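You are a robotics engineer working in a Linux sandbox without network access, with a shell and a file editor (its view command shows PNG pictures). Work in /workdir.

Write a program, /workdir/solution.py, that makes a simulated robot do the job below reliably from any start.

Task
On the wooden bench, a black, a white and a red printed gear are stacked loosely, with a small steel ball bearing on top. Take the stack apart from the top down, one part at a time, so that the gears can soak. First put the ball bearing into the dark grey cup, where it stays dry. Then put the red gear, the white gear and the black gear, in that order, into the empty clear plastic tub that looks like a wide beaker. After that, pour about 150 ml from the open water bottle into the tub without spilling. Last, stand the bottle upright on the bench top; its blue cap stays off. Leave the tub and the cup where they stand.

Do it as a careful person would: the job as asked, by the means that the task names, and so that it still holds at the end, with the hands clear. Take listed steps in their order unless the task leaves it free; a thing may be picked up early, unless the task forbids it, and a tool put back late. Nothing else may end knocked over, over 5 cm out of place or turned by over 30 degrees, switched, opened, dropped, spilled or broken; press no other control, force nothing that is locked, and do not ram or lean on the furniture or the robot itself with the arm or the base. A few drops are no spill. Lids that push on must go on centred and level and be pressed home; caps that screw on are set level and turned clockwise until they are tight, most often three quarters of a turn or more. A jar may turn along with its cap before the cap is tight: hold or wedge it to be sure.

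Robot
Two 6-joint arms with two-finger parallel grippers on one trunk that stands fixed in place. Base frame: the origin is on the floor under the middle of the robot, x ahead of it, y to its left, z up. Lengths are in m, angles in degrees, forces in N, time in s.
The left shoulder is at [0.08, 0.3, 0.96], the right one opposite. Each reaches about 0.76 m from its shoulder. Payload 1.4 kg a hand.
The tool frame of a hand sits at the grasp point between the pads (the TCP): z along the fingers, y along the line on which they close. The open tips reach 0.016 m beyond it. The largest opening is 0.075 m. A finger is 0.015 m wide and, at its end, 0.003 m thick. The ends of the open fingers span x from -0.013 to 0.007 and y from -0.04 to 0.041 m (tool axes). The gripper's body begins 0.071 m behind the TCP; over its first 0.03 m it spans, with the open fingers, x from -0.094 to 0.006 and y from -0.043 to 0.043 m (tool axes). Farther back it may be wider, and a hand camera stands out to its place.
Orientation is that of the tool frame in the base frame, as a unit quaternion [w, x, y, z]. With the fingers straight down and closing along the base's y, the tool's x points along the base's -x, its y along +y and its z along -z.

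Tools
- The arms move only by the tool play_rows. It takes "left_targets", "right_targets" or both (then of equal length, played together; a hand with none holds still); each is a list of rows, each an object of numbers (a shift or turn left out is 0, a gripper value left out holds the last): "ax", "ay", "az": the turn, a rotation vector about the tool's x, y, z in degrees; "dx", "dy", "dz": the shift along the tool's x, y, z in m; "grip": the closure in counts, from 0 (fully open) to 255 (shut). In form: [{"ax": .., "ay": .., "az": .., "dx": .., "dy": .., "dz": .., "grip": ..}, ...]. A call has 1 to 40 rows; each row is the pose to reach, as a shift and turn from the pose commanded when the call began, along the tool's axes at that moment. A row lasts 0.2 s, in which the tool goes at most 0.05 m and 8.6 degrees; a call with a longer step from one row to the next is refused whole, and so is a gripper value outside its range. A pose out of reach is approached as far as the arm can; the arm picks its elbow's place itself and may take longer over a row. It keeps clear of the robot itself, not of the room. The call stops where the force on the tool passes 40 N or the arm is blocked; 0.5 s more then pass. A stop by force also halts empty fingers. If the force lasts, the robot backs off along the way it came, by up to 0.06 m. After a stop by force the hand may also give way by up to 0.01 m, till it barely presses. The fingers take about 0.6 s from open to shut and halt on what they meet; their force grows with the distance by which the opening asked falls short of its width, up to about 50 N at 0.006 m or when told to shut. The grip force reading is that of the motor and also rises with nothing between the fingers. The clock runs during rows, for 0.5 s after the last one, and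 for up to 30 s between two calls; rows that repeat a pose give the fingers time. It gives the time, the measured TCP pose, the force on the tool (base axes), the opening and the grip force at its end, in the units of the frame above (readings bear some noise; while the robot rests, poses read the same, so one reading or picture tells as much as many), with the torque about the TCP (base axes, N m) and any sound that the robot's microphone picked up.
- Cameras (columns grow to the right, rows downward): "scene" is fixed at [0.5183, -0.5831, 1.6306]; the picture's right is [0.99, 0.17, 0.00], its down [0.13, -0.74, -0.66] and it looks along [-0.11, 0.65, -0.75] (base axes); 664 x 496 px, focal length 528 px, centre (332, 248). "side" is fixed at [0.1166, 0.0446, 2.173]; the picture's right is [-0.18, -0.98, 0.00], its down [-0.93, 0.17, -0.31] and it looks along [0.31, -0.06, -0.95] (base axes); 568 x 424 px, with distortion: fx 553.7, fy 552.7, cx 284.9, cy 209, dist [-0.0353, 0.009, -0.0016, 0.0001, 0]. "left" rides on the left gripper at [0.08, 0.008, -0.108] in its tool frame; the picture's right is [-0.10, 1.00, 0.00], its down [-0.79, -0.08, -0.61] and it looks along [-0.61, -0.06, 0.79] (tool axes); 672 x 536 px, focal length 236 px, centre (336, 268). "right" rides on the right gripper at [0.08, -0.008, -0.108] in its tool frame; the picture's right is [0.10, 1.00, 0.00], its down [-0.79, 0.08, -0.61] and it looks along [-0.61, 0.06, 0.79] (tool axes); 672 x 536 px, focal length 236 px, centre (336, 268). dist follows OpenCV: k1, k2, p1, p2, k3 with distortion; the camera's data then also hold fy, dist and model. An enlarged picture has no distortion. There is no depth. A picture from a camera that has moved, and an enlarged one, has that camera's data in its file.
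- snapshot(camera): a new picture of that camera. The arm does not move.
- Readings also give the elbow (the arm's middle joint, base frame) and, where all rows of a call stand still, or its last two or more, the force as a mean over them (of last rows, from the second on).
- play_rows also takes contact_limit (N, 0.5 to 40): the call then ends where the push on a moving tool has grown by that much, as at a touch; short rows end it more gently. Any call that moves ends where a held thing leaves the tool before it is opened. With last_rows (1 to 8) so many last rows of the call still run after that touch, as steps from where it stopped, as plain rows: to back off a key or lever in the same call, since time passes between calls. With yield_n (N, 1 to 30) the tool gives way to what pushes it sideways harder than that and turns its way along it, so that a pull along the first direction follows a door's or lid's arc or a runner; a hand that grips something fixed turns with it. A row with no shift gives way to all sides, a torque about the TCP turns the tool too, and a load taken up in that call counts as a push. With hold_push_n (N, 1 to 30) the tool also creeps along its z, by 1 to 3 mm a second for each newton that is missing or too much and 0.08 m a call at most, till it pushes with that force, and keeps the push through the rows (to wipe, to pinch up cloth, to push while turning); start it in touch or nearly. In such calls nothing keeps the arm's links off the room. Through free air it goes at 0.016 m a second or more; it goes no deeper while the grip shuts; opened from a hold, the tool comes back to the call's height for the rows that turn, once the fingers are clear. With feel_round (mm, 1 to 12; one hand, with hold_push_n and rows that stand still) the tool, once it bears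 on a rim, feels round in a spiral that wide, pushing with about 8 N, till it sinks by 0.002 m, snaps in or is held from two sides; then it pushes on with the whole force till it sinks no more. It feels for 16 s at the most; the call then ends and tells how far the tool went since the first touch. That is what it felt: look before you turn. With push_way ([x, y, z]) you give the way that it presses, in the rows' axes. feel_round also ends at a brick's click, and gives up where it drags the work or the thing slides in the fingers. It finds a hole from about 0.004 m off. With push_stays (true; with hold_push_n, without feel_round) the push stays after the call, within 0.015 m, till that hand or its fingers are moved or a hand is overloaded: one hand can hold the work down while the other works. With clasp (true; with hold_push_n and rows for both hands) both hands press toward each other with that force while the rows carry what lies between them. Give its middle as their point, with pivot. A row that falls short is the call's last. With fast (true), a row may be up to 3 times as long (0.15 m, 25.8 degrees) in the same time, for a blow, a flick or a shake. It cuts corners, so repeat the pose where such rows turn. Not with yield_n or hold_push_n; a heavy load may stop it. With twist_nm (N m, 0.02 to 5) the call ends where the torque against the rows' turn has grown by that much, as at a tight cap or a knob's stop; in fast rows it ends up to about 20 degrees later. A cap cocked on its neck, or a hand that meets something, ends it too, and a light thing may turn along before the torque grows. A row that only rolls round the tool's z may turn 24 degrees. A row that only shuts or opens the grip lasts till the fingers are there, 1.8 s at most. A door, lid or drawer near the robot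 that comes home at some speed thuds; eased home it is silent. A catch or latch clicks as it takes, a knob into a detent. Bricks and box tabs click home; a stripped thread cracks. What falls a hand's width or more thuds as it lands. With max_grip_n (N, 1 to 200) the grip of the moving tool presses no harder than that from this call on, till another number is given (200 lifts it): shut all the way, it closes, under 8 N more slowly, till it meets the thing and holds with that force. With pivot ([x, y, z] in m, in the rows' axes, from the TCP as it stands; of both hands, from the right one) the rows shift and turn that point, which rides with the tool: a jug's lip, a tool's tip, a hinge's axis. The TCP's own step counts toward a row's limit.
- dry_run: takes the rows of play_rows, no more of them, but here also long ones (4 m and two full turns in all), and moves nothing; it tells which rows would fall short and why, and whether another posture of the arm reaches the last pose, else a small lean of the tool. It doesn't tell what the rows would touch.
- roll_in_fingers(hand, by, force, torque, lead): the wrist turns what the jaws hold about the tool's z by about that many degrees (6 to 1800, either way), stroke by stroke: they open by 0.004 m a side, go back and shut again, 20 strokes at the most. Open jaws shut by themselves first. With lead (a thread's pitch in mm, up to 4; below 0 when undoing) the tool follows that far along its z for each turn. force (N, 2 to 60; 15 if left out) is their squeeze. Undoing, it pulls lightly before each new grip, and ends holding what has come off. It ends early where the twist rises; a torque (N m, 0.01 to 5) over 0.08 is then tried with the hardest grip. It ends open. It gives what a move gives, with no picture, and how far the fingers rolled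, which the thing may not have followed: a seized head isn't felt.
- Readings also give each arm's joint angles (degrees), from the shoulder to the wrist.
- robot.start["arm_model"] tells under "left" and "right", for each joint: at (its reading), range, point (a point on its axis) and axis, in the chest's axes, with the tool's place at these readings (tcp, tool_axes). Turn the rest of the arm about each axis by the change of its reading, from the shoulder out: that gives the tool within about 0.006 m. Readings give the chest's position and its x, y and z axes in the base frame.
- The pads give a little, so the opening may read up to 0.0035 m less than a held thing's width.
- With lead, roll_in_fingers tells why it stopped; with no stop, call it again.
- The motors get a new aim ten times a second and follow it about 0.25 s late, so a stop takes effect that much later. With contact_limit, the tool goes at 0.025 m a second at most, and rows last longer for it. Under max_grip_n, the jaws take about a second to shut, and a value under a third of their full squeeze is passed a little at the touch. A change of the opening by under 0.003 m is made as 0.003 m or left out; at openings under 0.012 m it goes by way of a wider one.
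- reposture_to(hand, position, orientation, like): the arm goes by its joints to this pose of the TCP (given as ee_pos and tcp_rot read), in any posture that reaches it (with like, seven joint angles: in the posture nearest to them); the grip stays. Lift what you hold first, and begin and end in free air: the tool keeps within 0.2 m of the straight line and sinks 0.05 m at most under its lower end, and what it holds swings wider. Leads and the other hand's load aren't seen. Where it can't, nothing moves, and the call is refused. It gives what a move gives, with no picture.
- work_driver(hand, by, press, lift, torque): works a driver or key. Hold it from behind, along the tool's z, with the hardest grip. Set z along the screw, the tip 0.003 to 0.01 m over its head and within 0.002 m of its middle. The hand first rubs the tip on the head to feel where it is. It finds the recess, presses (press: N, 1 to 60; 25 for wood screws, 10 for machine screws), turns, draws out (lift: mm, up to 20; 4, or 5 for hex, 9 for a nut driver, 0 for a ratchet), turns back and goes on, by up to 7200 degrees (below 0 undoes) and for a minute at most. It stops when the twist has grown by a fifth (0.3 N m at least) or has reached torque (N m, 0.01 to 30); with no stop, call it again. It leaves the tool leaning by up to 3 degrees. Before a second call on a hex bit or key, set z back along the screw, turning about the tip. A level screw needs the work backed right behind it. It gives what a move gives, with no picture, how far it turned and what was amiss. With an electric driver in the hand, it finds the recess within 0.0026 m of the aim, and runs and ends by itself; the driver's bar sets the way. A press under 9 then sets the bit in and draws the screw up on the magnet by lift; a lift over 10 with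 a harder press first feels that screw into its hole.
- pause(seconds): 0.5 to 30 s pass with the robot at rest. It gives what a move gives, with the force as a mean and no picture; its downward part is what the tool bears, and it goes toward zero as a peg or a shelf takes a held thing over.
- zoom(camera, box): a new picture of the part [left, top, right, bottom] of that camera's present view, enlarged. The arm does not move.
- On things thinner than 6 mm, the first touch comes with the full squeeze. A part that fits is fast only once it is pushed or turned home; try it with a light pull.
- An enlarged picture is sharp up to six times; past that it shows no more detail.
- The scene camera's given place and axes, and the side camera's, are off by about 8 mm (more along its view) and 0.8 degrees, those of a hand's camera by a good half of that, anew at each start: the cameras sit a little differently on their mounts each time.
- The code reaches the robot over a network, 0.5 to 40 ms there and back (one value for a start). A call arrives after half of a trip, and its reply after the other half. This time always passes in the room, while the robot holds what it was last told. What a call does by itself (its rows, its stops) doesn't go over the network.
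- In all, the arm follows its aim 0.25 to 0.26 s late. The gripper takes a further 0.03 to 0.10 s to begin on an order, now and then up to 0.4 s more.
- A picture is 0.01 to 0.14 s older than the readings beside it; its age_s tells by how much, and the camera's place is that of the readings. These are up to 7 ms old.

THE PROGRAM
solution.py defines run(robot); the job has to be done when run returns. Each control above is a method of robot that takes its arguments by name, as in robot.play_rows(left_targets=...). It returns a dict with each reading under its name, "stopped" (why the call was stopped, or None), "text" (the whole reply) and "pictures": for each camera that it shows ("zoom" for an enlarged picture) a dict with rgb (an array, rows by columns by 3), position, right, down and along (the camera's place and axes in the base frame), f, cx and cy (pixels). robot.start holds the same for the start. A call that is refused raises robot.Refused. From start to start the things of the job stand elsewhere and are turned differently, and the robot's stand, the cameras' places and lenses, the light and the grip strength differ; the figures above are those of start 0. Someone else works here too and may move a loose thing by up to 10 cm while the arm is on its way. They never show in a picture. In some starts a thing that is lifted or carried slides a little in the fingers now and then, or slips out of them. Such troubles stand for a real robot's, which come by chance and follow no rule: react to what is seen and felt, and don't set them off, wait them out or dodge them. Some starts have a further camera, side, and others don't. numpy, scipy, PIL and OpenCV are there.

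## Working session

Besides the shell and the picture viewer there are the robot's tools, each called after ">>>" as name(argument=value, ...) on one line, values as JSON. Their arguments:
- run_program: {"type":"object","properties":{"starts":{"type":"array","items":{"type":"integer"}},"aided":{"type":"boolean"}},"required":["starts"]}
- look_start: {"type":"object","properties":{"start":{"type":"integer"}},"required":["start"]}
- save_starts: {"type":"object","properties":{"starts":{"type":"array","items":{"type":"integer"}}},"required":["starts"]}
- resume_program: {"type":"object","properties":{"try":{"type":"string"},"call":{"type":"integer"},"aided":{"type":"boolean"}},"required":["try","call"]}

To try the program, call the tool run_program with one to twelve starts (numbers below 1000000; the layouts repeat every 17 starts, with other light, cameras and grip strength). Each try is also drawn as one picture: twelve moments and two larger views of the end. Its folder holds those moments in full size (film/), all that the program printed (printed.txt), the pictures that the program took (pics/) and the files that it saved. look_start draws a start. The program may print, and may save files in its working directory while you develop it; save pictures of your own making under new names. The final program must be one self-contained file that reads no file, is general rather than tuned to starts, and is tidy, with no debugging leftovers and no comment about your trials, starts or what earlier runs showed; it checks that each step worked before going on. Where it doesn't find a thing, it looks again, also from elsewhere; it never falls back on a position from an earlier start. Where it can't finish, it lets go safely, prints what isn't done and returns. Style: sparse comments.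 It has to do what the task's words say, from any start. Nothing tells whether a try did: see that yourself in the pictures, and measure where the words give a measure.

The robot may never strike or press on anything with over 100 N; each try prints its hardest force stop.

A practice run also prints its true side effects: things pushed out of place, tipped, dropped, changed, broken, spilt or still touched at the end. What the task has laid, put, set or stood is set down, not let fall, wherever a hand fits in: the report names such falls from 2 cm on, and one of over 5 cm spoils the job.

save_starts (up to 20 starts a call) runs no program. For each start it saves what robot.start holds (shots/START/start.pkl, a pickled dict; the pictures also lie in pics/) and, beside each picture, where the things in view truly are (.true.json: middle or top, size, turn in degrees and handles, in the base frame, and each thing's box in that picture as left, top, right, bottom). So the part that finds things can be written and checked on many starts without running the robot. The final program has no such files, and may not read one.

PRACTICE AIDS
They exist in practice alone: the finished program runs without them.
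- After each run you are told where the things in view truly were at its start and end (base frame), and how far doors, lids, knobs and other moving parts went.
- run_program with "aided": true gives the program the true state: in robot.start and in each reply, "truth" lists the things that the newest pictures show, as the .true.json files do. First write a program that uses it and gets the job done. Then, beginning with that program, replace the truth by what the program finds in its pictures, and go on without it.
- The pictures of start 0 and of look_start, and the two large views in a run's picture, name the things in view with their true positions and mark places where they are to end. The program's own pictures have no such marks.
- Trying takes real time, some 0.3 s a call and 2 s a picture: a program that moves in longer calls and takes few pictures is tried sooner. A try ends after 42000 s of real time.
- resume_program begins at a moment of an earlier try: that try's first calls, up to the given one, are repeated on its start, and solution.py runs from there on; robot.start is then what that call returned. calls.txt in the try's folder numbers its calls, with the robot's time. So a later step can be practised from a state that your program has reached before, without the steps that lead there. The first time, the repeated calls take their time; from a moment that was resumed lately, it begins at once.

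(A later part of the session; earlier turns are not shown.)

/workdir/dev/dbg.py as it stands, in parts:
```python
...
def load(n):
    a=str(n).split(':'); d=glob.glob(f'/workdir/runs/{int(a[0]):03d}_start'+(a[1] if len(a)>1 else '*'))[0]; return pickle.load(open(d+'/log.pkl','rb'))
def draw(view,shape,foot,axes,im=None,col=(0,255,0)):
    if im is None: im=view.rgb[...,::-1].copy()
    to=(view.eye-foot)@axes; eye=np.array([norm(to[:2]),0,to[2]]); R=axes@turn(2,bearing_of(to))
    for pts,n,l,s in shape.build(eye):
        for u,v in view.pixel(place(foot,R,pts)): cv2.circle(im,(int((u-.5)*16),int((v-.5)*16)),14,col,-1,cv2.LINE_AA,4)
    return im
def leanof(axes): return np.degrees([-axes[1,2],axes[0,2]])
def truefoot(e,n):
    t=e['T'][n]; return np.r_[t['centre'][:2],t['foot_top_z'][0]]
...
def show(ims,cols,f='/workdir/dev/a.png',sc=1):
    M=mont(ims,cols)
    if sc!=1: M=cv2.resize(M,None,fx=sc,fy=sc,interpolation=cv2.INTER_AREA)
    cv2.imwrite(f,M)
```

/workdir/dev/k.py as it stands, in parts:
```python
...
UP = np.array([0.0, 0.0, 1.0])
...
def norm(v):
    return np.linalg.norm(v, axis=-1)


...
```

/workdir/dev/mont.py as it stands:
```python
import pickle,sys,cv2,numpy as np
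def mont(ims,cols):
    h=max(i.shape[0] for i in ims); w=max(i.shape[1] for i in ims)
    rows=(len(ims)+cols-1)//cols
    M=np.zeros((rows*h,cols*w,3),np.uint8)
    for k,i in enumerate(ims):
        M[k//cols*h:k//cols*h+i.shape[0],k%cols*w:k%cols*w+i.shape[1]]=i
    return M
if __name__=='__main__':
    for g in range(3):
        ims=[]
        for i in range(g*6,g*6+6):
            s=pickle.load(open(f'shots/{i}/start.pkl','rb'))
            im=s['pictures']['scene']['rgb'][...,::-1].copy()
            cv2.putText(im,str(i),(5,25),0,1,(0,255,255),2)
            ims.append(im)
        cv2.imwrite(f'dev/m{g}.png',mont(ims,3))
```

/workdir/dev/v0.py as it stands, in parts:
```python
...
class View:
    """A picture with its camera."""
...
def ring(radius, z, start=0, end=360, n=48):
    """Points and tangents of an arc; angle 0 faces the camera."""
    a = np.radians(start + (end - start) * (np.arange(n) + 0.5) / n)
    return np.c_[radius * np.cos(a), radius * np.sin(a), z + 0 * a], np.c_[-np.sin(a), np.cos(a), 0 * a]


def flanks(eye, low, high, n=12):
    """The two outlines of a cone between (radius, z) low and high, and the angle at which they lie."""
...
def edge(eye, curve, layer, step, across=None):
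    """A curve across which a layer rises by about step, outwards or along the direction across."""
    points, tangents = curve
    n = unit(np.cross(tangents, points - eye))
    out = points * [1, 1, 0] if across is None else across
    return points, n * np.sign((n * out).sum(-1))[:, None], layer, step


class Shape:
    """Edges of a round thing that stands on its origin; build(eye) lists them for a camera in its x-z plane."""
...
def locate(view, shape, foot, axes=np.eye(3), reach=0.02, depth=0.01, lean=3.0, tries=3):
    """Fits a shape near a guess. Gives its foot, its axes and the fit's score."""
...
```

```bash
cd /workdir; cat dev/v0.py; cat dev/p3.py; cat dev/dbg.py
```

```text
# ---------------------------------------------------------------- pictures

class View:
    """A picture with its camera."""

    def __init__(self, picture):
        self.rgb = picture["rgb"]
        self.eye = np.array(picture["position"], float)
        self.axes = np.array([picture["right"], picture["down"], picture["along"]], float)
        self.f, self.centre = picture["f"], np.array([picture["cx"], picture["cy"]])
        self.size = np.array(self.rgb.shape[1::-1])
        self.layers = {}

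    def pixel(self, points):
        d = (points - self.eye) @ self.axes.T
        return self.centre + self.f * d[..., :2] / np.maximum(d[..., 2:], 1e-3)

    def ray(self, pixels):
        d = (pixels - self.centre) / self.f
        return unit(d @ self.axes[:2] + self.axes[2])

    def layer(self, name, blur):
        key = name, round(max(blur, 0.7), 1)
        if name not in self.layers:
            r, g, b = np.moveaxis(np.log(cv2.GaussianBlur(self.rgb.astype(np.float32), (0, 0), 0.6) + 8), 2, 0)
            self.layers[name] = {"warm": r - b, "red": r - g, "light": g, "pale": b, "dark": -r}[name]
        if key not in self.layers:
            self.layers[key] = cv2.GaussianBlur(self.layers[name], (0, 0), key[1])
        return self.layers[key]

    def sample(self, image, points):
        uv = (self.pixel(points) - 0.5).astype(np.float32)
        flat = uv.reshape(-1, uv.shape[-2], 2)
        return cv2.remap(image, flat, None, cv2.INTER_LINEAR, borderMode=cv2.BORDER_CONSTANT,
                         borderValue=np.nan).reshape(uv.shape[:-1])


def ring(radius, z, start=0, end=360, n=48):
    """Points and tangents of an arc; angle 0 faces the camera."""
    a = np.radians(start + (end - start) * (np.arange(n) + 0.5) / n)
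    return np.c_[radius * np.cos(a), radius * np.sin(a), z + 0 * a], np.c_[-np.sin(a), np.cos(a), 0 * a]


def flanks(eye, low, high, n=12):
    """The two outlines of a cone between (radius, z) low and high, and the angle at which they lie."""
    slope = (high[0] - low[0]) / (high[1] - low[1])
    a = np.arccos(np.clip((low[0] + slope * (eye[2] - low[1])) / eye[0], -1, 1))
    r, z = np.linspace(low, high, 2 * n + 1)[1::2].T
    points = np.concatenate([np.c_[r * np.cos(a), s * r * np.sin(a), z] for s in (1, -1)])
    tangents = np.concatenate([np.tile([slope * np.cos(a), s * slope * np.sin(a), 1], (n, 1)) for s in (1, -1)])
    return (points, tangents), np.degrees(a)


def edge(eye, curve, layer, step, across=None):
    """A curve across which a layer rises by about step, outwards or along the direction across."""
    points, tangents = curve
    n = unit(np.cross(tangents, points - eye))
    out = points * [1, 1, 0] if across is None else across
    return points, n * np.sign((n * out).sum(-1))[:, None], layer, step


class Shape:
    """Edges of a round thing that stands on its origin; build(eye) lists them for a camera in its x-z plane."""

    def __init__(self, build, middle, grain, size):
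        self.build, self.middle, self.grain, self.size = build, middle, grain, size

    def rate(self, view, middles, axes, width):
        """How well the edges lie on the picture's, for many poses; about 0.4 for a good fit."""
        to_eye = ((view.eye - middles)[:, None] @ axes)[:, 0]
        R = axes @ turn(2, bearing_of(to_eye))
        feet = middles - self.middle * axes[..., 2]
        eye = np.array([norm(to_eye[:, :2]).mean(), 0, to_eye[:, 2].mean() + self.middle])
        scale = view.f / norm(to_eye).mean()
        width = max(width, 1.0 / scale)
        total, count = 0, 0
        for points, n, layer, step in self.build(eye):
            image = view.layer(layer, 0.6 * width * scale)
            rise = (view.sample(image, place(feet, R, points + width * n))
                    - view.sample(image, place(feet, R, points - width * n))) / step
            total, count = total + np.nan_to_num(rise / (1 + np.abs(rise))).sum(-1), count + len(points)
        return total / count


def climb(score, start, spread, widths, n=128, rounds=5):
    """Cross-entropy search from coarse to fine; score(x, width) rates many rows at once."""
    rng = np.random.default_rng(0)
    mean, cov = np.array(start, float), np.diag(np.square(spread, dtype=float))
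    for width in widths:
        for _ in range(rounds):
            x = rng.multivariate_normal(mean, cov, n, method="eigh")
            x[0] = mean
            best = x[np.argsort(-score(x, width))[:n // 8]]
            d = best - mean
            mean, cov = best.mean(0), 0.6 * d.T @ d / len(d) + 0.4 * cov
        cov = 1.5 * cov
    return mean, float(score(mean[None], widths[-1])[0])


def peaks(points, scores, apart, count):
    chosen = []
    for i in np.argsort(-scores):
        if all(norm(points[i] - points[j]) > apart for j in chosen):
            chosen.append(i)
            if len(chosen) == count:
                break
    return chosen


def locate(view, shape, foot, axes=np.eye(3), reach=0.02, depth=0.01, lean=3.0, tries=3):
    """Fits a shape near a guess. Gives its foot, its axes and the fit's score."""
    middle = foot + shape.middle * axes[:, 2]
    ray = unit(middle - view.eye)
    across = unit(np.cross(ray, view.axes[1]))
    frame = np.array([across, np.cross(ray, across), ray])
    distance = norm(middle - view.eye)

    def poses(x):
        middles = view.eye + (1 + x[:, 2:3] / distance) * (x[:, :2] @ frame[:2] + distance * ray)
        return middles, axes @ turn(0, x[:, 3]) @ turn(1, x[:, 4])

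    def score(x, width):
        doubt = (x[:, 2] / depth) ** 2 + (x[:, 3] ** 2 + x[:, 4] ** 2) / lean ** 2
        return shape.rate(view, *poses(x), width) - 0.001 * doubt

    grain = max(shape.grain, distance / view.f)
    ticks = np.arange(-int(reach / grain), int(reach / grain) + 1) * grain
    deep = min(grain * distance / shape.size, depth)
    grid = np.stack(np.meshgrid(ticks, ticks, [0, -deep, deep] if deep < depth else [0], 0, 0), -1).reshape(-1, 5)
    widths = grain / np.array([1, 2, 4, 8])
    spread = [grain / 2, grain / 2, deep, lean * 0.7, lean * 0.7]
    fits = [climb(score, grid[i], spread, widths[:2], 64, 4)
            for i in peaks(grid[:, :2], score(grid, grain), 2.5 * grain, tries)]
    x, best = climb(score, max(fits, key=lambda fit: fit[1])[0], np.array(spread) / 2, widths[1:])
    middles, leaned = poses(x[None])
    return middles[0] - shape.middle * leaned[0, :, 2], leaned[0], best

import pickle
np.set_printoptions(precision=4,suppress=True,linewidth=200)
def q2R(q): return Rotation.from_quat([q[1],q[2],q[3],q[0]]).as_matrix()
def proj(c,p):
    d=np.array(p)-c['position']; z=d@c['along']
    return np.stack([c['cx']+c['f']*(d@c['right'])/z, c['cy']+c['f']*(d@c['down'])/z],-1)
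class Bot:
    def __init__(s,robot):
        s.r=robot; s.last=robot.start; s.cams=dict(robot.start['pictures']); s.log=[]; s.moves=[]
        s.cmd={h:s.pose(h) for h in('left','right')}
        s.T={}; s.truth(robot.start); s.open={'left':.075,'right':.075}
    def truth(s,r):
        for t in r.get('truth') or []: s.T[t['name']]=t
    def at(s,n): return np.array(s.T[n]['centre'])
    def posts(s,skip=()):
        P=[(0.6,0,5,BENCH)]
        for n,r,t in(('grey bead cup',.036,.925),('clear soak tub',.05,.925),('distilled water bottle',.033,1.0),('distilled water bottle',.019,1.038),('black printed gear',.03,.911)):
            if n not in skip: P.append((*s.at(n)[:2],r,t))
        return P
    def gap(s,h,skip=()):
        P=s.posts(skip)
        def g(q):
            b,r=arm_balls(h,q); p,R=tool_pose(h,q)
            return np.minimum(gap_to_posts(b,r,P),gap_to_posts(place(p,R,finger_points(s.open[h])),0,P))
        return g
    def pose(s,h): return np.array(s.last[h+'_ee_pos']),q2R(s.last[h+'_tcp_rot'])
    def play(s,h,ps,Rs,grip=None,**kw):
        for k in range(0,len(ps),40):
            p0,R0=s.cmd[h]; rows=[]
            for p,R in zip(ps[k:k+40],Rs[k:k+40]):
                rows.append(dict(zip(('dx','dy','dz','ax','ay','az'),map(float,np.r_[R0.T@(p-p0),rotvec(R0.T@R)]))))
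                if grip is not None: rows[-1]['grip']=grip
            s.last=s.r.play_rows(**{h+'_targets':rows},**kw); s.cmd[h]=(p,R)
            s.moves.append((h,p,R,{k:v for k,v in s.last.items() if k not in('pictures','truth','text')}))
            if s.last['stopped']: print('STOP',s.last['stopped']); s.cmd[h]=s.pose(h); return
    def go(s,h,p,R,v=0.02,w=5,**kw):
        p=np.array(p,float); p0,R0=s.cmd[h]; rv=rotvec(R0.T@R)
        n=int(max(1,np.ceil(norm(p-p0)/v),np.ceil(norm(rv)/w))); t=np.arange(1,n+1)[:,None]/n
        s.play(h,p0+t*(p-p0),R0@rotation(t*rv),**kw)
    def travel(s,h,p,R,skip=(),v=0.03,w=6):
        q0=joints_for(h,*s.cmd[h])[0]; q1,m=joints_for(h,np.array(p),R)
        path=route(h,q0,q1,s.gap(h,skip)); assert path and m>=0,(m,q1,s.gap(h,skip)(np.array([q0,q1])))
        qs=[]
        for a,b in zip(path,path[1:]):
            pp,RR=tool_pose(h,line(a,b,1)); n=int(np.ceil(max(norm(np.diff(pp,axis=0)).max()/v,norm(rotvec(np.swapaxes(RR[:-1],1,2)@RR[1:])).max()/w)*(len(pp)-1)))
            qs+=list(np.linspace(a,b,n+1)[1:])
        s.play(h,*tool_pose(h,np.array(qs)))
    def settle(s,h,p,R,n=5,tol=0.0007):
        for i in range(n):
            pr,Rr=s.pose(h); e=p-pr; er=rotvec(R@Rr.T)
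            if norm(e)<tol and norm(er)<0.7: break
            s.go(h,s.cmd[h][0]+e,rotation(er)@s.cmd[h][1])
        print('  settled',i,(p-s.pose(h)[0])*1000)
    def grip(s,h,wd,**kw):
        s.last=s.r.play_rows(**{h+'_targets':[{'grip':int(round(255*(1-wd/.075)))}]},**kw); s.open[h]=s.last[h+'_gripper_width']; return s.last
    def keep(s,r,cam,key,tag):
        s.truth(r)
        s.log.append(dict(tag=tag,cam=cam,pic=r['pictures'][key],truth=r.get('truth'),T=dict(s.T),read={k:v for k,v in s.last.items() if k not in('pictures','truth','text')}))
        return r['pictures'][key]
    def snap(s,cam,tag=''):
        s.cams[cam]=s.keep(s.r.snapshot(camera=cam),cam,cam,tag); return s.cams[cam]
    def zoom(s,cam,p,k,tag='',uv=None):
        c=dict(s.cams[cam]); H,W=c['rgb'].shape[:2]; w,hh=W/k/2,H/k/2
        if cam in s.cmd:
            R0=q2R(s.r.start[cam+'_tcp_rot']); p0=np.array(s.r.start[cam+'_ee_pos']); c0=s.r.start['pictures'][cam]; p1,R1=s.pose(cam); M=R1@R0.T
            c.update(position=M@(c0['position']-p0)+p1,**{k_:M@c0[k_] for k_ in('right','down','along')})
        u,v=proj(c,p) if uv is None else uv
        u=np.clip(u,w,W-w);v=np.clip(v,hh,H-hh)
        return s.keep(s.r.zoom(camera=cam,box=[int(u-w),int(v-hh),int(u+w),int(v+hh)]),cam,'zoom',tag)
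    def save(s): pickle.dump((s.log,s.moves),open('log.pkl','wb'))
    def park(s,h):
        sg=1 if h=='left' else -1
        s.travel(h,np.array([0.27,0.38*sg,1.03]),facing(20*sg,25))
    def best(s,h,p,tilts,pref,skip=(),lifts=(0,.03,.06),off=np.zeros(3)):
        az=bearing_of(p-shoulder(h)); Y,Tl=[a.ravel() for a in np.meshgrid(az+np.arange(-60,61,5),tilts)]
        R=facing(Y,Tl); sc=-np.abs(Tl-pref)*.0005-np.abs(Y-az)*.0001; room=np.full(len(Y),.03)
        for l in lifts:
            q,m=joints_for(h,p-R@off+UP*l,R); b,r=arm_balls(h,q)
            room=np.minimum(room,s.gap(h,skip)(q)+np.where(m<0,-1,0)) if l>0.02 else np.minimum(room,gap_to_posts(b,r,s.posts(skip))+np.where(m<0,-1,0))
        i=np.argmax(sc+room); print(h,'best',Y[i]-az,Tl[i],room[i]); return R[i]
import sys,glob,pickle,time,json
sys.path.insert(0,'/workdir/dev')
from mont import mont
def load(n):
    a=str(n).split(':'); d=glob.glob(f'/workdir/runs/{int(a[0]):03d}_start'+(a[1] if len(a)>1 else '*'))[0]; return pickle.load(open(d+'/log.pkl','rb'))
def draw(view,shape,foot,axes,im=None,col=(0,255,0)):
    if im is None: im=view.rgb[...,::-1].copy()
    to=(view.eye-foot)@axes; eye=np.array([norm(to[:2]),0,to[2]]); R=axes@turn(2,bearing_of(to))
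    for pts,n,l,s in shape.build(eye):
        for u,v in view.pixel(place(foot,R,pts)): cv2.circle(im,(int((u-.5)*16),int((v-.5)*16)),14,col,-1,cv2.LINE_AA,4)
    return im
def leanof(axes): return np.degrees([-axes[1,2],axes[0,2]])
def truefoot(e,n):
    t=e['T'][n]; return np.r_[t['centre'][:2],t['foot_top_z'][0]]
def dims(v,build,mid,foot,axes,p0,sp=.001,widths=(.002,.001,.0005,.00025),n=150):
    def sc(X,w): return np.array([Shape(lambda e:build(e,*r[5:]),mid,0,0).rate(v,(foot+mid*axes[:,2]+r[:3])[None],(axes@turn(0,r[3])@turn(1,r[4]))[None],w)[0] for r in X])
    y,s=climb(sc,np.r_[np.zeros(5),p0],[.001]*3+[.4,.4]+[sp]*len(p0),widths,n,7)
    A=axes@turn(0,y[3])@turn(1,y[4]); return foot+mid*axes[:,2]+y[:3]-mid*A[:,2],A,y[5:],s
def side(v,foot,axes,r0,r1,z0,z1,s,step=.01):
    to=(v.eye-foot)@axes; R=axes@turn(2,bearing_of(to))
    r,z=np.meshgrid(np.arange(r0,r1,1/s),np.arange(z1,z0,-1/s))
    c=np.abs(r)/norm(to[:2]); P=np.stack([np.abs(r)*c,r*np.sqrt(1-c*c),z],-1)@R.T+foot
    uv=(v.pixel(P)-.5).astype(np.float32); im=cv2.remap(v.rgb[...,::-1],uv,None,cv2.INTER_CUBIC); ov=im.copy()
    for t in np.arange(-.2,.2,step):
        x=int(round((t-r0)*s));y=int(round((z1-t)*s)); cv2.line(ov,(x,0),(x,3000),(0,255,0));cv2.line(ov,(0,y),(3000,y),(0,255,0))
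    im=cv2.addWeighted(im,.8,ov,.2,0)
    for t in np.arange(-.2,.2,step):
        x=int(round((t-r0)*s));y=int(round((z1-t)*s)); cv2.putText(im,'%d'%round(t*1000),(x+1,10),0,.35,(0,255,255)); cv2.putText(im,'%d'%round(t*1000),(1,y-1),0,.35,(0,255,255))
    return im
def show(ims,cols,f='/workdir/dev/a.png',sc=1):
    M=mont(ims,cols)
    if sc!=1: M=cv2.resize(M,None,fx=sc,fy=sc,interpolation=cv2.INTER_AREA)
    cv2.imwrite(f,M)
```

```bash
cd /workdir; cat dev/t1.py; echo ------; cat dev/t2.py; echo -----; cat dev/t3.py; echo -----; cat dev/lm.py; echo ----; cat dev/p5r.py; echo ---; cat dev/p4r.py; cat dev/mont.py; cat shots/0/pics/*scene*.true.json | head -c 5000; ls shots/0/pics
```

```text
for f in('k','p3','v0','dbg'): exec(open(f'/workdir/dev/{f}.py').read())
def bearing(eye,r1=.0088,r2=.0062):
    return [edge(eye,ring(r1,.007),'light',1),edge(eye,ring(r2,.007,n=32),'dark',1),edge(eye,ring(.011,.007,90,270,24),'warm',.5)]
def bottle(eye,z0=.036,z1=.108,rr=.017,zr=.172,z2=.119):
    fl,a=flanks(eye,(.033,z0),(.033,z2),20)
    return [edge(eye,fl,'warm',.3),edge(eye,ring(.033,z1,-a+8,a-8,24),'warm',-.7,UP),edge(eye,ring(.033,z2,-a+8,a-8,24),'warm',.7,UP),edge(eye,ring(.033,z0,-a+8,a-8,24),'light',.3,UP),edge(eye,ring(rr,zr),'warm',.7)]
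ims=[]
for run,i in((5,1),(5,6),(5,8),(5,14),(5,16),(6,3)):
    e=load(run)[0][i]; v=View(e['pic']); f0=truefoot(e,'ball bearing'); t0=time.time()
    f,A,s=locate(v,Shape(bearing,.007,.0012,.01),f0,reach=.025,lean=.5 if e['cam']=='scene' else 3); dt=time.time()-t0
    f2,A2,p,s2=dims(v,bearing,.007,f,A,[.0088,.0062],.0003,(.0005,.00025,.00012))
    print(run,i,'%.2f %.2f %.2fs'%(s,s2,dt),((f-f0)*1000).round(1),leanof(A).round(1),((f2-f0)*1000).round(1),leanof(A2).round(1),(p*1000).round(2))
for run,i in((5,4),(5,22),(6,6),(6,12),(6,13),(6,14)):
    e=load(run)[0][i]; v=View(e['pic']); f0=truefoot(e,'distilled water bottle'); t0=time.time()
    f,A,s=locate(v,Shape(bottle,.1,.004,.06),f0,reach=.025,lean=.5 if e['cam']=='scene' else 3); dt=time.time()-t0
    f2,A2,p,s2=dims(v,bottle,.1,f,A,[.036,.108,.017,.172],.002,(.004,.002,.001,.0005))
    print(run,i,'%.2f %.2f %.2fs'%(s,s2,dt),((f-f0)*1000).round(1),leanof(A).round(1),((f2-f0)*1000).round(1),leanof(A2).round(1),(p*1000).round(2))
    if i in(22,12,14): ims.append(side(v,f2,A2,-.05,.05,-.015,.2,4500))
    if i in(22,14,12): ims.append(draw(v,Shape(lambda e:bottle(e,*p),.1,0,0),f2,A2)[:,120:570])
show(ims[::2]+[np.vstack(ims[3::2])],4)
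------
for f in('k','p3','v0','dbg'): exec(open(f'/workdir/dev/{f}.py').read())
def toolview(e):
    v=View(e['pic']); h=e['cam']; p=np.array(e['read'][h+'_ee_pos']);R=q2R(e['read'][h+'_tcp_rot'])
    v.eye=R.T@(v.eye-p); v.axes=v.axes@R; return v
def fingers(w,prm):
    xt,sl,t0,t1,yi=prm
    segs=[]
    for s in(-1,1):
        a=np.array([xt,s*w/2,.016]); b=np.array([xt-sl*.028,s*(w/2+yi),-.012]); c=np.array([.0065,s*(w/2+t0),.015]); d=np.array([.0065,s*(w/2+t1),-.012])
        segs+=[(a+.1*(b-a),b,[0,-s,0],16),(c,d,[0,s,0],16),(np.array([.0065,s*(w/2+.0005),.016]),np.array([.0065,s*(w/2+.002),.016]),[1,0,1],5)]
    return segs
def rate(v,segs,X,width):
    P=np.concatenate([np.linspace(a,b,n) for a,b,o,n in segs]); N=np.concatenate([(lambda m:m*np.sign(m@o))(unit(np.cross(b-a,a-v.eye)))[None].repeat(n,0) for a,b,o,n in segs])
    sc=v.f/.15; width=max(width,1/sc); im=v.layer('light',.6*width*sc); im2=v.layer('warm',.6*width*sc)
    r=sum(v.sample(i,X[:,None,:3]+P+width*N)-v.sample(i,X[:,None,:3]+P-width*N) for i in(im,im2))/.8
    return np.nan_to_num(r/(1+abs(r))).mean(-1),P
ims=[]
for run,i in((6,0),(6,1),(6,8),(6,10),(6,16),(5,10),(5,18),(5,20),(5,16),(5,9),(5,17)):
    e=load(run)[0][i]; v=toolview(e); w=e['read'][e['cam']+'_gripper_width']
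    p0=[-.006,.87,.003,.007,0]
    g=np.stack(np.meshgrid(*[np.arange(-.012,.0121,.002)]*3),-1).reshape(-1,3)
    x=g[np.argmax(rate(v,fingers(w,p0),g,.002)[0])]
    x,s=climb(lambda X,wd:rate(v,fingers(w,p0),X,wd)[0],x,[.001]*3,(.001,.0005,.00025))
    y,s2=climb(lambda X,wd:np.array([rate(v,fingers(w,[p0[0],r[3],*r[4:6],0]),r[None],wd)[0][0] for r in X]),np.r_[x,.87,.003,.007],[.0005]*3+[.05,.0005,.0005],(.0005,.00025,.00012),64)
    print(run,i,e['cam'],w,'%.2f %.2f'%(s,s2),(x*1000).round(1),(y*1000).round(1),(v.eye*1000).round(1))
    im=v.rgb[...,::-1].copy()
    for u,vv in v.pixel(rate(v,fingers(w,p0),x[None],.001)[1]+x): cv2.circle(im,(int((u-.5)*16),int((vv-.5)*16)),14,(0,255,0),-1,cv2.LINE_AA,4)
    if run==6 and i<2: ims.append(cv2.resize(np.hstack([im[140:400,0:200],im[140:400,470:670]]),None,fx=2,fy=2))
show(ims,2)
-----
for f in('k','p3','v0','dbg'): exec(open(f'/workdir/dev/{f}.py').read())
def bearing(eye,r1=.0088,r2=.0064):
    return [edge(eye,ring(r1,.007),'light',1),edge(eye,ring(r2,.007,n=32),'dark',1),edge(eye,ring(.011,.007,90,270,24),'warm',.5)]
ims=[]
e=load(6)[0][3]; v=View(e['pic']); f,A,s=locate(v,Shape(bearing,.007,.0012,.01),truefoot(e,'ball bearing'),reach=.025,lean=.5)
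for z in(-.004,-.024,-.043):
    s=8000; x,y=np.meshgrid(np.arange(-.035,.035,1/s),np.arange(.035,-.035,-1/s)); P=np.stack([x,y,0*x+z],-1)@A.T+f
    im=cv2.remap(v.rgb[...,::-1],(v.pixel(P)-.5).astype(np.float32),None,cv2.INTER_CUBIC); im=(255*(im/255)**.6).astype(np.uint8)
    for r in(.016,.018,.022,.026,.03): cv2.circle(im,(280,280),int(r*s),(0,255,0),1,cv2.LINE_AA)
    ims.append(im)
e=load(6)[0][8]; v=View(e['pic'])
def stack(eye):
    out=[]
    for r,z0,z1,l,st in((.0297,0.001,.010,'warm',.5),(.0257,.016,.029,'pale',-.5),(.0217,.035,.049,'red',-.7),(.011,.0545,.061,'light',.0001)):
        fl,a=flanks(eye,(r,z0),(r,z1)); 
        if st!=.0001: out.append(edge(eye,fl,l,st))
    out.append(edge(eye,ring(.011,.054,-60,60,24),'red',-.7,UP)); out.append(edge(eye,ring(.03,0,-60,60,24),'warm',-.5,UP))
    return out
f,A,s=locate(v,Shape(stack,.03,.002,.03),truefoot(e,'black printed gear'),reach=.02,lean=2); print(f,leanof(A),s,v.eye)
v.rgb=(255*(v.rgb/255)**.6).astype(np.uint8)
ims.append(side(v,f,A,-.036,.036,-.008,.066,7600,.005))
show(ims,4,sc=.85)
-----
# montage of logged pictures: lm.py run cols scale idx...
import sys,cv2,pickle,numpy as np,glob
sys.path.insert(0,'/workdir/dev')
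from mont import mont
a=sys.argv[1].split(':'); d=glob.glob(f'/workdir/runs/{int(a[0]):03d}_start'+(a[1] if len(a)>1 else '*'))[0]
L=pickle.load(open(d+'/log.pkl','rb'))[0]
if len(sys.argv)==2:
    print([(i,e['cam'],e['tag']) for i,e in enumerate(L)]); sys.exit()
cols,sc=int(sys.argv[2]),float(sys.argv[3]); ims=[]
for i in map(int,sys.argv[4:]):
    im=L[i]['pic']['rgb'][...,::-1].copy()
    if sc!=1: im=cv2.resize(im,None,fx=sc,fy=sc,interpolation=cv2.INTER_AREA)
    cv2.putText(im,f"{i} {L[i]['cam']} {L[i]['tag']}",(3,14),0,0.5,(0,255,255),1); ims.append(im)
cv2.imwrite('/workdir/dev/a.png',mont(ims,cols))
----
def run(robot):
    b=Bot(robot)
    try: job(b)
    finally: b.save()
def job(b):
    h='left'; S=b.at('ball bearing')
    p,R=b.cmd[h]; b.go(h,p+[0,0,0.08],R)
    R=facing(bearing_of(S-shoulder(h)),45); p=S+UP*.07; b.travel(h,p,R)
    q=joints_for(h,p,R)[0]; print(q)
    for d in [1,1,1,.3,.3,-.3,-.3,-.3,-.3,-.3,-.3,-.3,-1,-1,0,.3,.3,.6,.6,.6,0,-3,0,3,0]:
        q=q+d*np.array([1,-1,1,1,1,1]); b.play(h,*tool_pose(h,q[None]))
    r=b.r.pause(seconds=3); b.moves.append((h,*b.cmd[h],{k:v for k,v in r.items() if k not in('pictures','truth','text')}))
---
def run(robot):
    b=Bot(robot)
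    try: job(b)
    finally: b.save()
def job(b):
    for h in('left','right'):
        p,R=b.cmd[h]; b.go(h,p+[0,0,0.05],R); sg=1 if h=='left' else -1
        p=np.array([0.27,0.38*sg,1.0]);R=facing(0,12); b.travel(h,p,R); b.settle(h,p,R,2); b.zoom(h,p+R@[0,0,.005],3.5,'tips')
    b.snap('scene','park')
    S=b.at('ball bearing'); C=b.at('grey bead cup'); U=b.at('clear soak tub'); B=b.at('distilled water bottle')
    for p,k,t in((S-[0,0,.025],6,'stack'),(C,5,'cup'),(U,4,'tub'),(B,3,'bottle')): b.zoom('scene',p,k,t)
    def view(h,X,dist,tl,up,k,tag):
        az=bearing_of(X-shoulder(h)); best=None
        for d in np.arange(-50,51,5):
            R=facing(az+d,tl); p=X+UP*up-turn(2,az+d)[:,0]*dist; q,m=joints_for(h,p,R)
            sc=min(b.gap(h)(q),.03)-abs(d)*1e-4-(m<0)
            if best is None or sc>best[0]: best=(sc,p,R)
        print(tag,best[0])
        if best[0]<.01: return
        b.travel(h,*best[1:]); b.settle(h,*best[1:],2); b.snap(h,tag); b.zoom(h,X,k,tag)
    view('left',S-UP*.025,.06,40,.01,3,'stackside')
    view('left',S-UP*.02,-.04,35,.09,4,'stacktop')
    view('left',C,.08,40,.03,2.5,'cupside')
    b.park('left')
    view('right',B,.08,45,.02,1.3,'bside')
    view('right',B+UP*.05,.08,45,.05,2.5,'bside')
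    view('right',B+UP*.03,.03,15,.15,2,'btop')
    view('right',U,.08,40,.02,2,'tubside')
    b.park('right')
import pickle,sys,cv2,numpy as np
def mont(ims,cols):
    h=max(i.shape[0] for i in ims); w=max(i.shape[1] for i in ims)
    rows=(len(ims)+cols-1)//cols
    M=np.zeros((rows*h,cols*w,3),np.uint8)
    for k,i in enumerate(ims):
        M[k//cols*h:k//cols*h+i.shape[0],k%cols*w:k%cols*w+i.shape[1]]=i
    return M
if __name__=='__main__':
    for g in range(3):
        ims=[]
        for i in range(g*6,g*6+6):
            s=pickle.load(open(f'shots/{i}/start.pkl','rb'))
            im=s['pictures']['scene']['rgb'][...,::-1].copy()
            cv2.putText(im,str(i),(5,25),0,1,(0,255,255),2)
            ims.append(im)
        cv2.imwrite(f'dev/m{g}.png',mont(ims,3))
{"time_s": 0.0, "things": [{"name": "ball bearing", "centre": [0.54, -0.03, 0.907], "size": [0.022, 0.022, 0.007], "yaw": -90.0, "tilt": 0, "foot_top_z": [0.904, 0.911], "box": [387, 287, 400, 299]}, {"name": "grey bead cup", "centre": [0.502, 0.136, 0.888], "size": [0.072, 0.07, 0.075], "yaw": -101.0, "tilt": 0, "foot_top_z": [0.85, 0.925], "box": [363, 203, 401, 255]}, {"name": "red printed gear", "centre": [0.54, -0.03, 0.894], "size": [0.044, 0.044, 0.02], "yaw": -90.0, "tilt": 0, "foot_top_z": [0.884, 0.904], "box": [380, 286, 406, 311]}, {"name": "clear soak tub", "centre": [0.488, -0.242, 0.888], "size": [0.1, 0.098, 0.075], "yaw": 26.0, "tilt": 0, "foot_top_z": [0.85, 0.925], "box": [312, 366, 381, 447]}, {"name": "white printed gear", "centre": [0.54, -0.03, 0.874], "size": [0.052, 0.052, 0.02], "yaw": -90.0, "tilt": 0, "foot_top_z": [0.864, 0.884], "box": [377, 299, 407, 320]}, {"name": "black printed gear", "centre": [0.54, -0.03, 0.857], "size": [0.06, 0.06, 0.014], "yaw": -90.0, "tilt": 0, "foot_top_z":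 [0.85, 0.864], "box": [374, 302, 408, 326]}, {"name": "distilled water bottle", "centre": [0.635, -0.195, 0.944], "size": [0.066, 0.066, 0.188], "yaw": -22.0, "tilt": 0, "foot_top_z": [0.85, 1.038], "box": [421, 334, 481, 425]}, {"name": "finishing bench top", "top": [0.68, 0.11, 0.85], "size": [1.76, 0.52], "yaw": -90.0}, {"name": "lid", "centre": [0.6, -0.38, 0.858], "size": [0.034, 0.034, 0.016], "yaw": -90.0, "tilt": 0, "foot_top_z": [0.85, 0.866]}, {"name": "tools drawer", "centre": [0.623, 0.36, 0.652], "handles": [[0.407, 0.36, 0.682]], "moves": "slides", "axis": [-1.0, 0.0, 0.0], "now": 0.0, "shut_open": [0.0, 0.38]}, {"name": "sponge", "centre": [0.73, 0.24, 0.866], "corners": [[0.779, 0.262, 0.853], [0.691, 0.277, 0.853], [0.681, 0.218, 0.867], [0.769, 0.203, 0.879]], "top_z": 0.882, "box": [468, 194, 521, 234]}, {"name": "support scrap", "centre": [0.695, 0.123, 0.86], "size": [0.028, 0.018, 0.013], "yaw": -97.0, "tilt": 0, "foot_top_z": [0.854, 0.867], "box": [472, 247, 484, 264]}, {"name": "kitchen scale tare button", "centre": [0.714, 0.475, 0.869], "handles": [[0.714, 0.475, 0.871]], "moves": "slides", "axis": [0.0, 0.0, -1.0], "now": -0.0, "shut_open": [0.0, 0.002], "box": [480, 140, 487, 146]}, {"name": "yellow scrap tray", "centre": [0.725, 0.115, 0.87], "size": [0.11, 0.085, 0.04], "yaw": 0.0, "tilt": 0, "foot_top_z": [0.85, 0.89], "box": [464, 231, 529, 283]}, {"name": "support scrap", "centre": [0.725, 0.115, 0.86], "size": [0.028, 0.018, 0.013], "yaw": -88.0, "tilt": 0, "foot_top_z": [0.854, 0.867], "box": [488, 252, 500, 266]}, {"name": "support scrap", "centre": [0.755, 0.107, 0.86], "size": [0.028, 0.018, 0.013], "yaw": -79.0, "tilt": 0, "foot_top_z": [0.854, 0.867], "box": [503, 258, 517, 269]}]}000_left.json
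000_left.png
000_left.true.json
000_right.json
000_right.png
000_right.true.json
000_scene.json
000_scene.png
000_scene.true.json
000_side.json
000_side.png
000_side.true.json
```

View /workdir/start0/pics/000_scene.png

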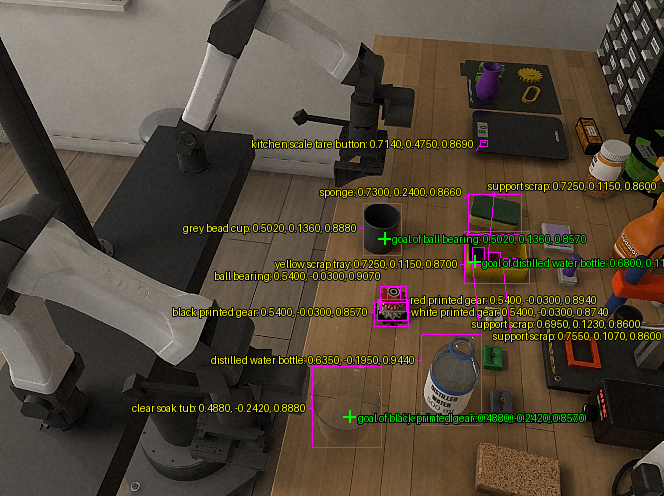

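```bash
cd /workdir; cat > dev/lay.py <<'E'
import json,glob,numpy as np
def things(i):
    T={}
    for f in glob.glob(f'/workdir/shots/{i}/pics/*.true.json'):
        for t in json.load(open(f))['things']: T[t['name']]=t
    return T
N=dict(stack='black printed gear',cup='grey bead cup',tub='clear soak tub',bottle='distilled water bottle',cap='lid')
def layout(i):
    T=things(i); return {k:np.array(T[n]['centre'][:2]) for k,n in N.items() if n in T}
if __name__=='__main__':
    for i in range(17):
        L=layout(i); print(i,' '.join(f"{k}({v[0]:.3f},{v[1]:.3f})" for k,v in L.items()),'tub-bottle %.3f'%np.linalg.norm(L['tub']-L['bottle']),'tub-stack %.3f'%np.linalg.norm(L['tub']-L['stack']),'b-s %.3f'%np.linalg.norm(L['bottle']-L['stack']))
E
python3 dev/lay.py
```

```text
0 stack(0.540,-0.030) cup(0.502,0.136) tub(0.488,-0.242) bottle(0.635,-0.195) cap(0.600,-0.380) tub-bottle 0.154 tub-stack 0.218 b-s 0.190
1 stack(0.540,0.070) cup(0.506,0.191) tub(0.442,-0.042) bottle(0.504,-0.189) cap(0.600,-0.280) tub-bottle 0.160 tub-stack 0.149 b-s 0.261
2 stack(0.540,0.020) cup(0.513,0.230) tub(0.478,-0.169) bottle(0.588,-0.179) tub-bottle 0.110 tub-stack 0.199 b-s 0.205
3 stack(0.540,0.070) cup(0.580,0.168) tub(0.472,-0.036) bottle(0.534,-0.180) cap(0.600,-0.280) tub-bottle 0.157 tub-stack 0.126 b-s 0.250
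4 stack(0.590,0.020) cup(0.555,0.173) tub(0.566,-0.102) bottle(0.575,-0.241) cap(0.650,-0.330) tub-bottle 0.139 tub-stack 0.124 b-s 0.261
5 stack(0.490,-0.030) cup(0.460,0.067) tub(0.413,-0.160) bottle(0.570,-0.224) cap(0.550,-0.380) tub-bottle 0.170 tub-stack 0.151 b-s 0.210
6 stack(0.540,0.070) cup(0.475,0.270) tub(0.520,-0.068) bottle(0.655,-0.074) cap(0.600,-0.280) tub-bottle 0.135 tub-stack 0.139 b-s 0.184
7 stack(0.540,0.070) cup(0.531,0.166) tub(0.484,-0.174) bottle(0.634,-0.096) cap(0.600,-0.280) tub-bottle 0.169 tub-stack 0.250 b-s 0.191
8 stack(0.540,-0.030) cup(0.595,0.106) tub(0.509,-0.170) bottle(0.498,-0.311) cap(0.600,-0.380) tub-bottle 0.141 tub-stack 0.143 b-s 0.284
9 stack(0.490,0.020) cup(0.420,0.231) tub(0.526,-0.099) bottle(0.452,-0.261) cap(0.550,-0.330) tub-bottle 0.178 tub-stack 0.124 b-s 0.284
10 stack(0.540,0.020) cup(0.461,0.251) tub(0.557,-0.101) bottle(0.490,-0.294) cap(0.600,-0.330) tub-bottle 0.204 tub-stack 0.122 b-s 0.318
11 stack(0.490,0.020) cup(0.443,0.147) tub(0.437,-0.210) bottle(0.521,-0.091) cap(0.550,-0.330) tub-bottle 0.146 tub-stack 0.236 b-s 0.115
12 stack(0.590,0.070) cup(0.507,0.167) tub(0.499,-0.088) bottle(0.553,-0.288) cap(0.650,-0.280) tub-bottle 0.207 tub-stack 0.182 b-s 0.360
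13 stack(0.590,0.020) cup(0.631,0.141) tub(0.499,-0.090) bottle(0.664,-0.187) cap(0.650,-0.330) tub-bottle 0.191 tub-stack 0.143 b-s 0.220
14 stack(0.590,0.020) cup(0.506,0.149) tub(0.629,-0.094) bottle(0.591,-0.259) cap(0.650,-0.330) tub-bottle 0.169 tub-stack 0.120 b-s 0.279
15 stack(0.540,0.020) cup(0.582,0.138) tub(0.575,-0.181) bottle(0.508,-0.308) cap(0.600,-0.330) tub-bottle 0.144 tub-stack 0.204 b-s 0.330
16 stack(0.590,0.020) cup(0.572,0.107) tub(0.518,-0.144) bottle(0.660,-0.240) cap(0.650,-0.330) tub-bottle 0.171 tub-stack 0.179 b-s 0.269
```

View /workdir/dev/m0.png

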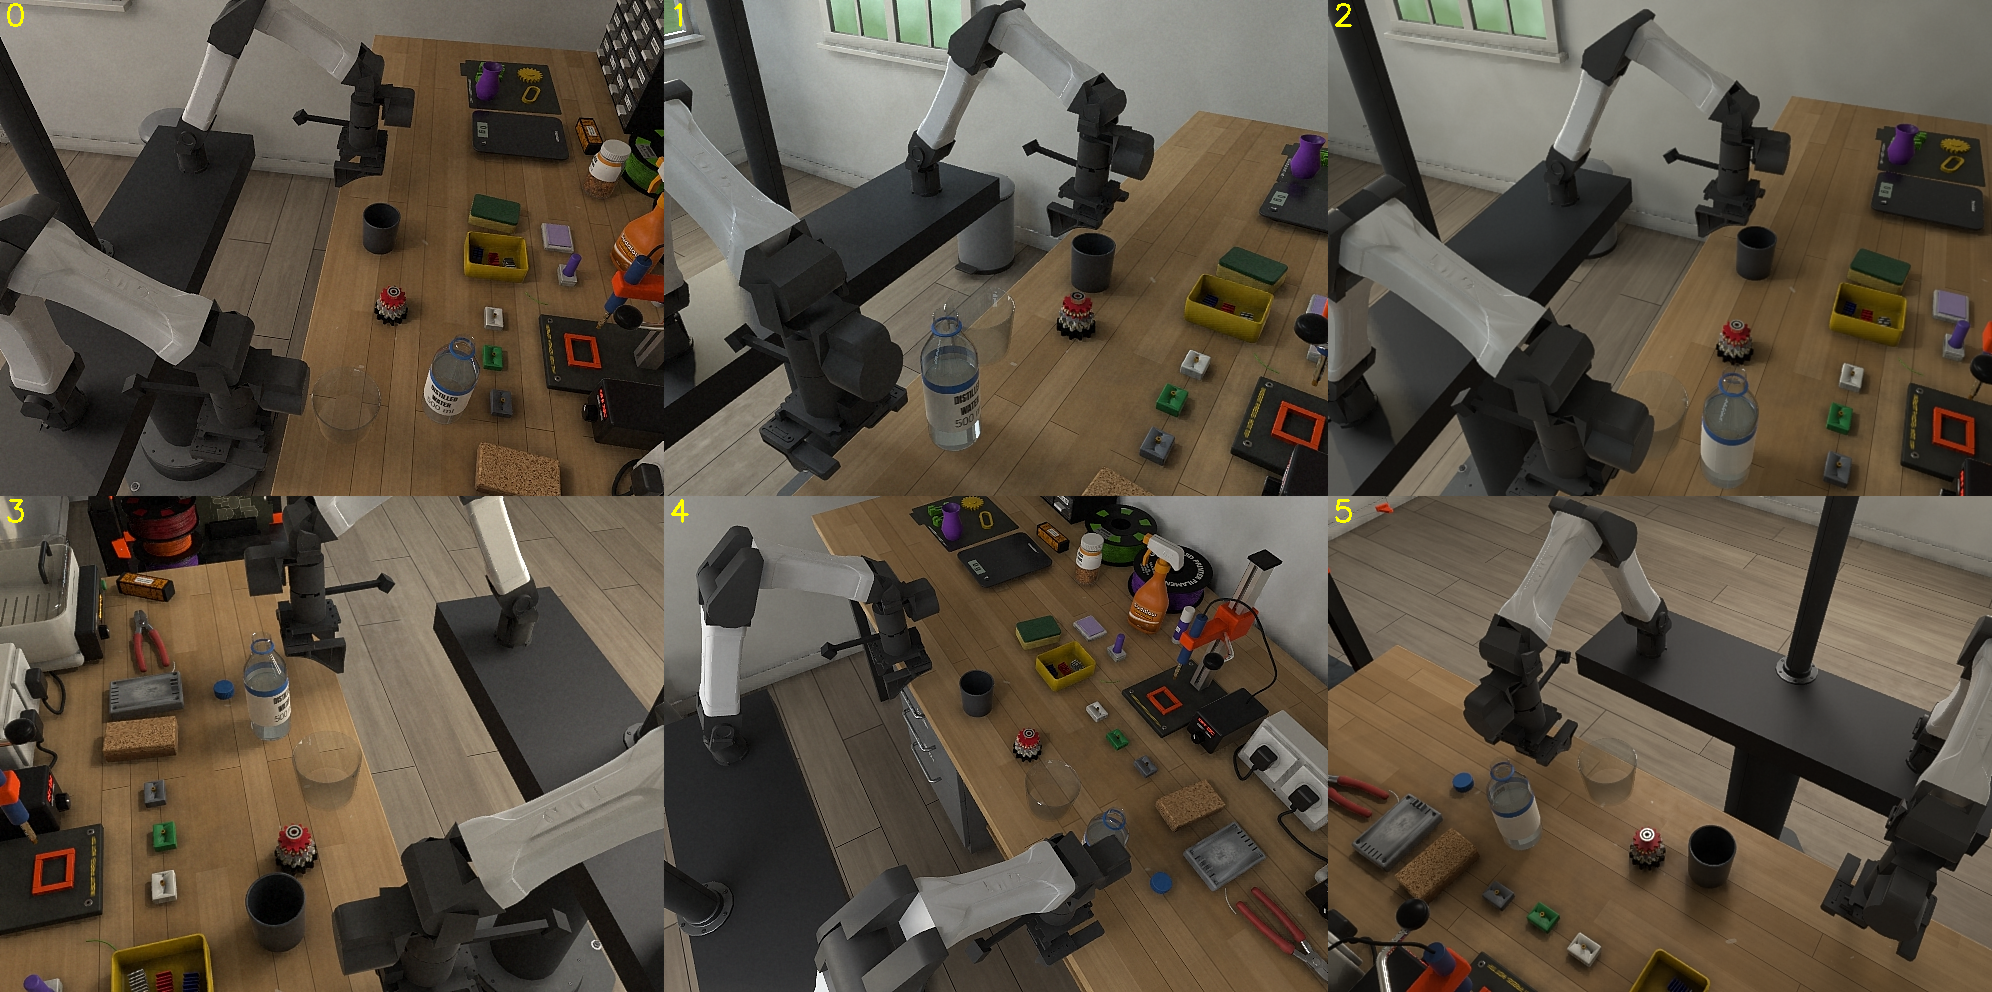

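```bash
cd /workdir; cat > dev/s.py <<'E'


# ---------------------------------------------------------------- the things

def bearing_edges(eye):
    return [edge(eye, ring(0.0088, 0.007), "light", 1), edge(eye, ring(0.0064, 0.007, n=32), "dark", 1),
            edge(eye, ring(0.011, 0.007, 90, 270, 24), "warm", 0.5)]


def cup_edges(eye):
    sides, a = flanks(eye, (0.0315, 0), (0.035, 0.075))
    return [edge(eye, sides, "warm", 0.4), edge(eye, ring(0.035, 0.075, a, 360 - a, 36), "warm", 0.4),
            edge(eye, ring(0.0315, 0, -a, a, 24), "warm", 0.4), edge(eye, ring(0.0328, 0.075, -80, 80, 32), "light", 0.5)]


def tub_edges(eye):
    sides, a = flanks(eye, (0.0415, 0.003), (0.049, 0.075))
    return [edge(eye, ring(0.049, 0.075, n=96), "warm", 0.06), edge(eye, sides, "warm", 0.06),
            edge(eye, ring(0.0384, 0.003, n=48), "warm", 0.04)]


def bottle_edges(eye):
    sides, a = flanks(eye, (0.033, 0.038), (0.033, 0.1135), 20)
    lower, band, upper = (ring(0.033, z, 8 - a, a - 8, 24) for z in (0.038, 0.102, 0.1135))
    return [edge(eye, sides, "warm", 0.3), edge(eye, lower, "light", 0.3, UP), edge(eye, band, "warm", -0.7, UP),
            edge(eye, upper, "warm", 0.7, UP), edge(eye, ring(0.0168, 0.1705), "warm", 0.7)]


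SHAPES = {"bearing": Shape(bearing_edges, 0.007, 0.0012, 0.01), "cup": Shape(cup_edges, 0.05, 0.003, 0.04),
          "tub": Shape(tub_edges, 0.05, 0.003, 0.05), "bottle": Shape(bottle_edges, 0.1, 0.004, 0.06)}
E
cat > dev/t4.py <<'E'
for f in('k','p3','v0','s','dbg'): exec(open(f'/workdir/dev/{f}.py').read())
N={'cup':'grey bead cup','tub':'clear soak tub','bottle':'distilled water bottle'}
ims=[]
for run in (5,6):
  L=load(run)[0]
  for i,e in enumerate(L):
    for k in N:
      if k in e['tag'] or (k=='bottle' and e['tag'] in('bside','btop')):
        v=View(e['pic']); f0=truefoot(e,N[k]); t0=time.time()
        f,A,s=locate(v,SHAPES[k],f0,reach=.03,lean=.5 if e['cam']=='scene' else 3)
        print(run,i,e['cam'],e['tag'],'%.2f %.2fs'%(s,time.time()-t0),((f-f0)*1000).round(1),leanof(A).round(1))
        if k!='bottle' and v.f>400: ims.append(draw(v,SHAPES[k],f,A))
show(ims,4,sc=.6)
E
python3 dev/t4.py
```

```text
5 2 scene cup 0.37 0.09s [12.7 -6.4 -5.6] [-0.8 -0.8]
5 3 scene tub 0.39 0.08s [14.4 -9.3  8.4] [-0.4 -1.1]
5 4 scene bottle 0.44 0.13s [10.2 -3.9  2.6] [-0.1 -1.1]
5 21 right bottle60 0.30 0.10s [-5.1 -7.8 -2. ] [-2.2 -1.4]
5 22 right bottle60 0.32 0.13s [-4.9 -7.6 -1.8] [-2.2 -1.4]
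5 23 right bottle85 0.26 0.10s [-1.7 -8.3 -4.8] [-1.6 -1.4]
5 24 right bottle85 0.21 0.14s [ 3.9 -5.7 -2.7] [-1.  -2.6]
6 4 scene cup 0.39 0.10s [-1.4 18.5  7.1] [1.6 0.4]
6 5 scene tub 0.44 0.09s [ 1.2 22.7  1.5] [0.5 0.3]
6 6 scene bottle 0.42 0.09s [ 3.9 21.7 -1.6] [0.1 0.3]
6 9 left cupside 0.28 0.07s [ 2.2 -8.7  7.4] [ 0.4 -1.8]
6 10 left cupside 0.26 0.09s [-0.2 -7.9  8.2] [-0.1 -2. ]
6 11 right bside 0.30 0.10s [ 0.6 -2.6 13.4] [-0.3 -3.3]
6 12 right bside 0.31 0.11s [ 0.8 -2.8 13.2] [-0.5 -3.2]
6 13 right bside 0.42 0.10s [ 6.3 -4.4 12.8] [-0.6 -2.2]
6 14 right bside 0.38 0.12s [ 6.3 -4.7 14.1] [-0.7 -3.2]
6 15 right tubside 0.34 0.08s [22.4  1.7  5.5] [ 2.7 -7.6]
6 16 right tubside 0.25 0.09s [24.5  1.1  4.9] [ 2.3 -7.4]
```

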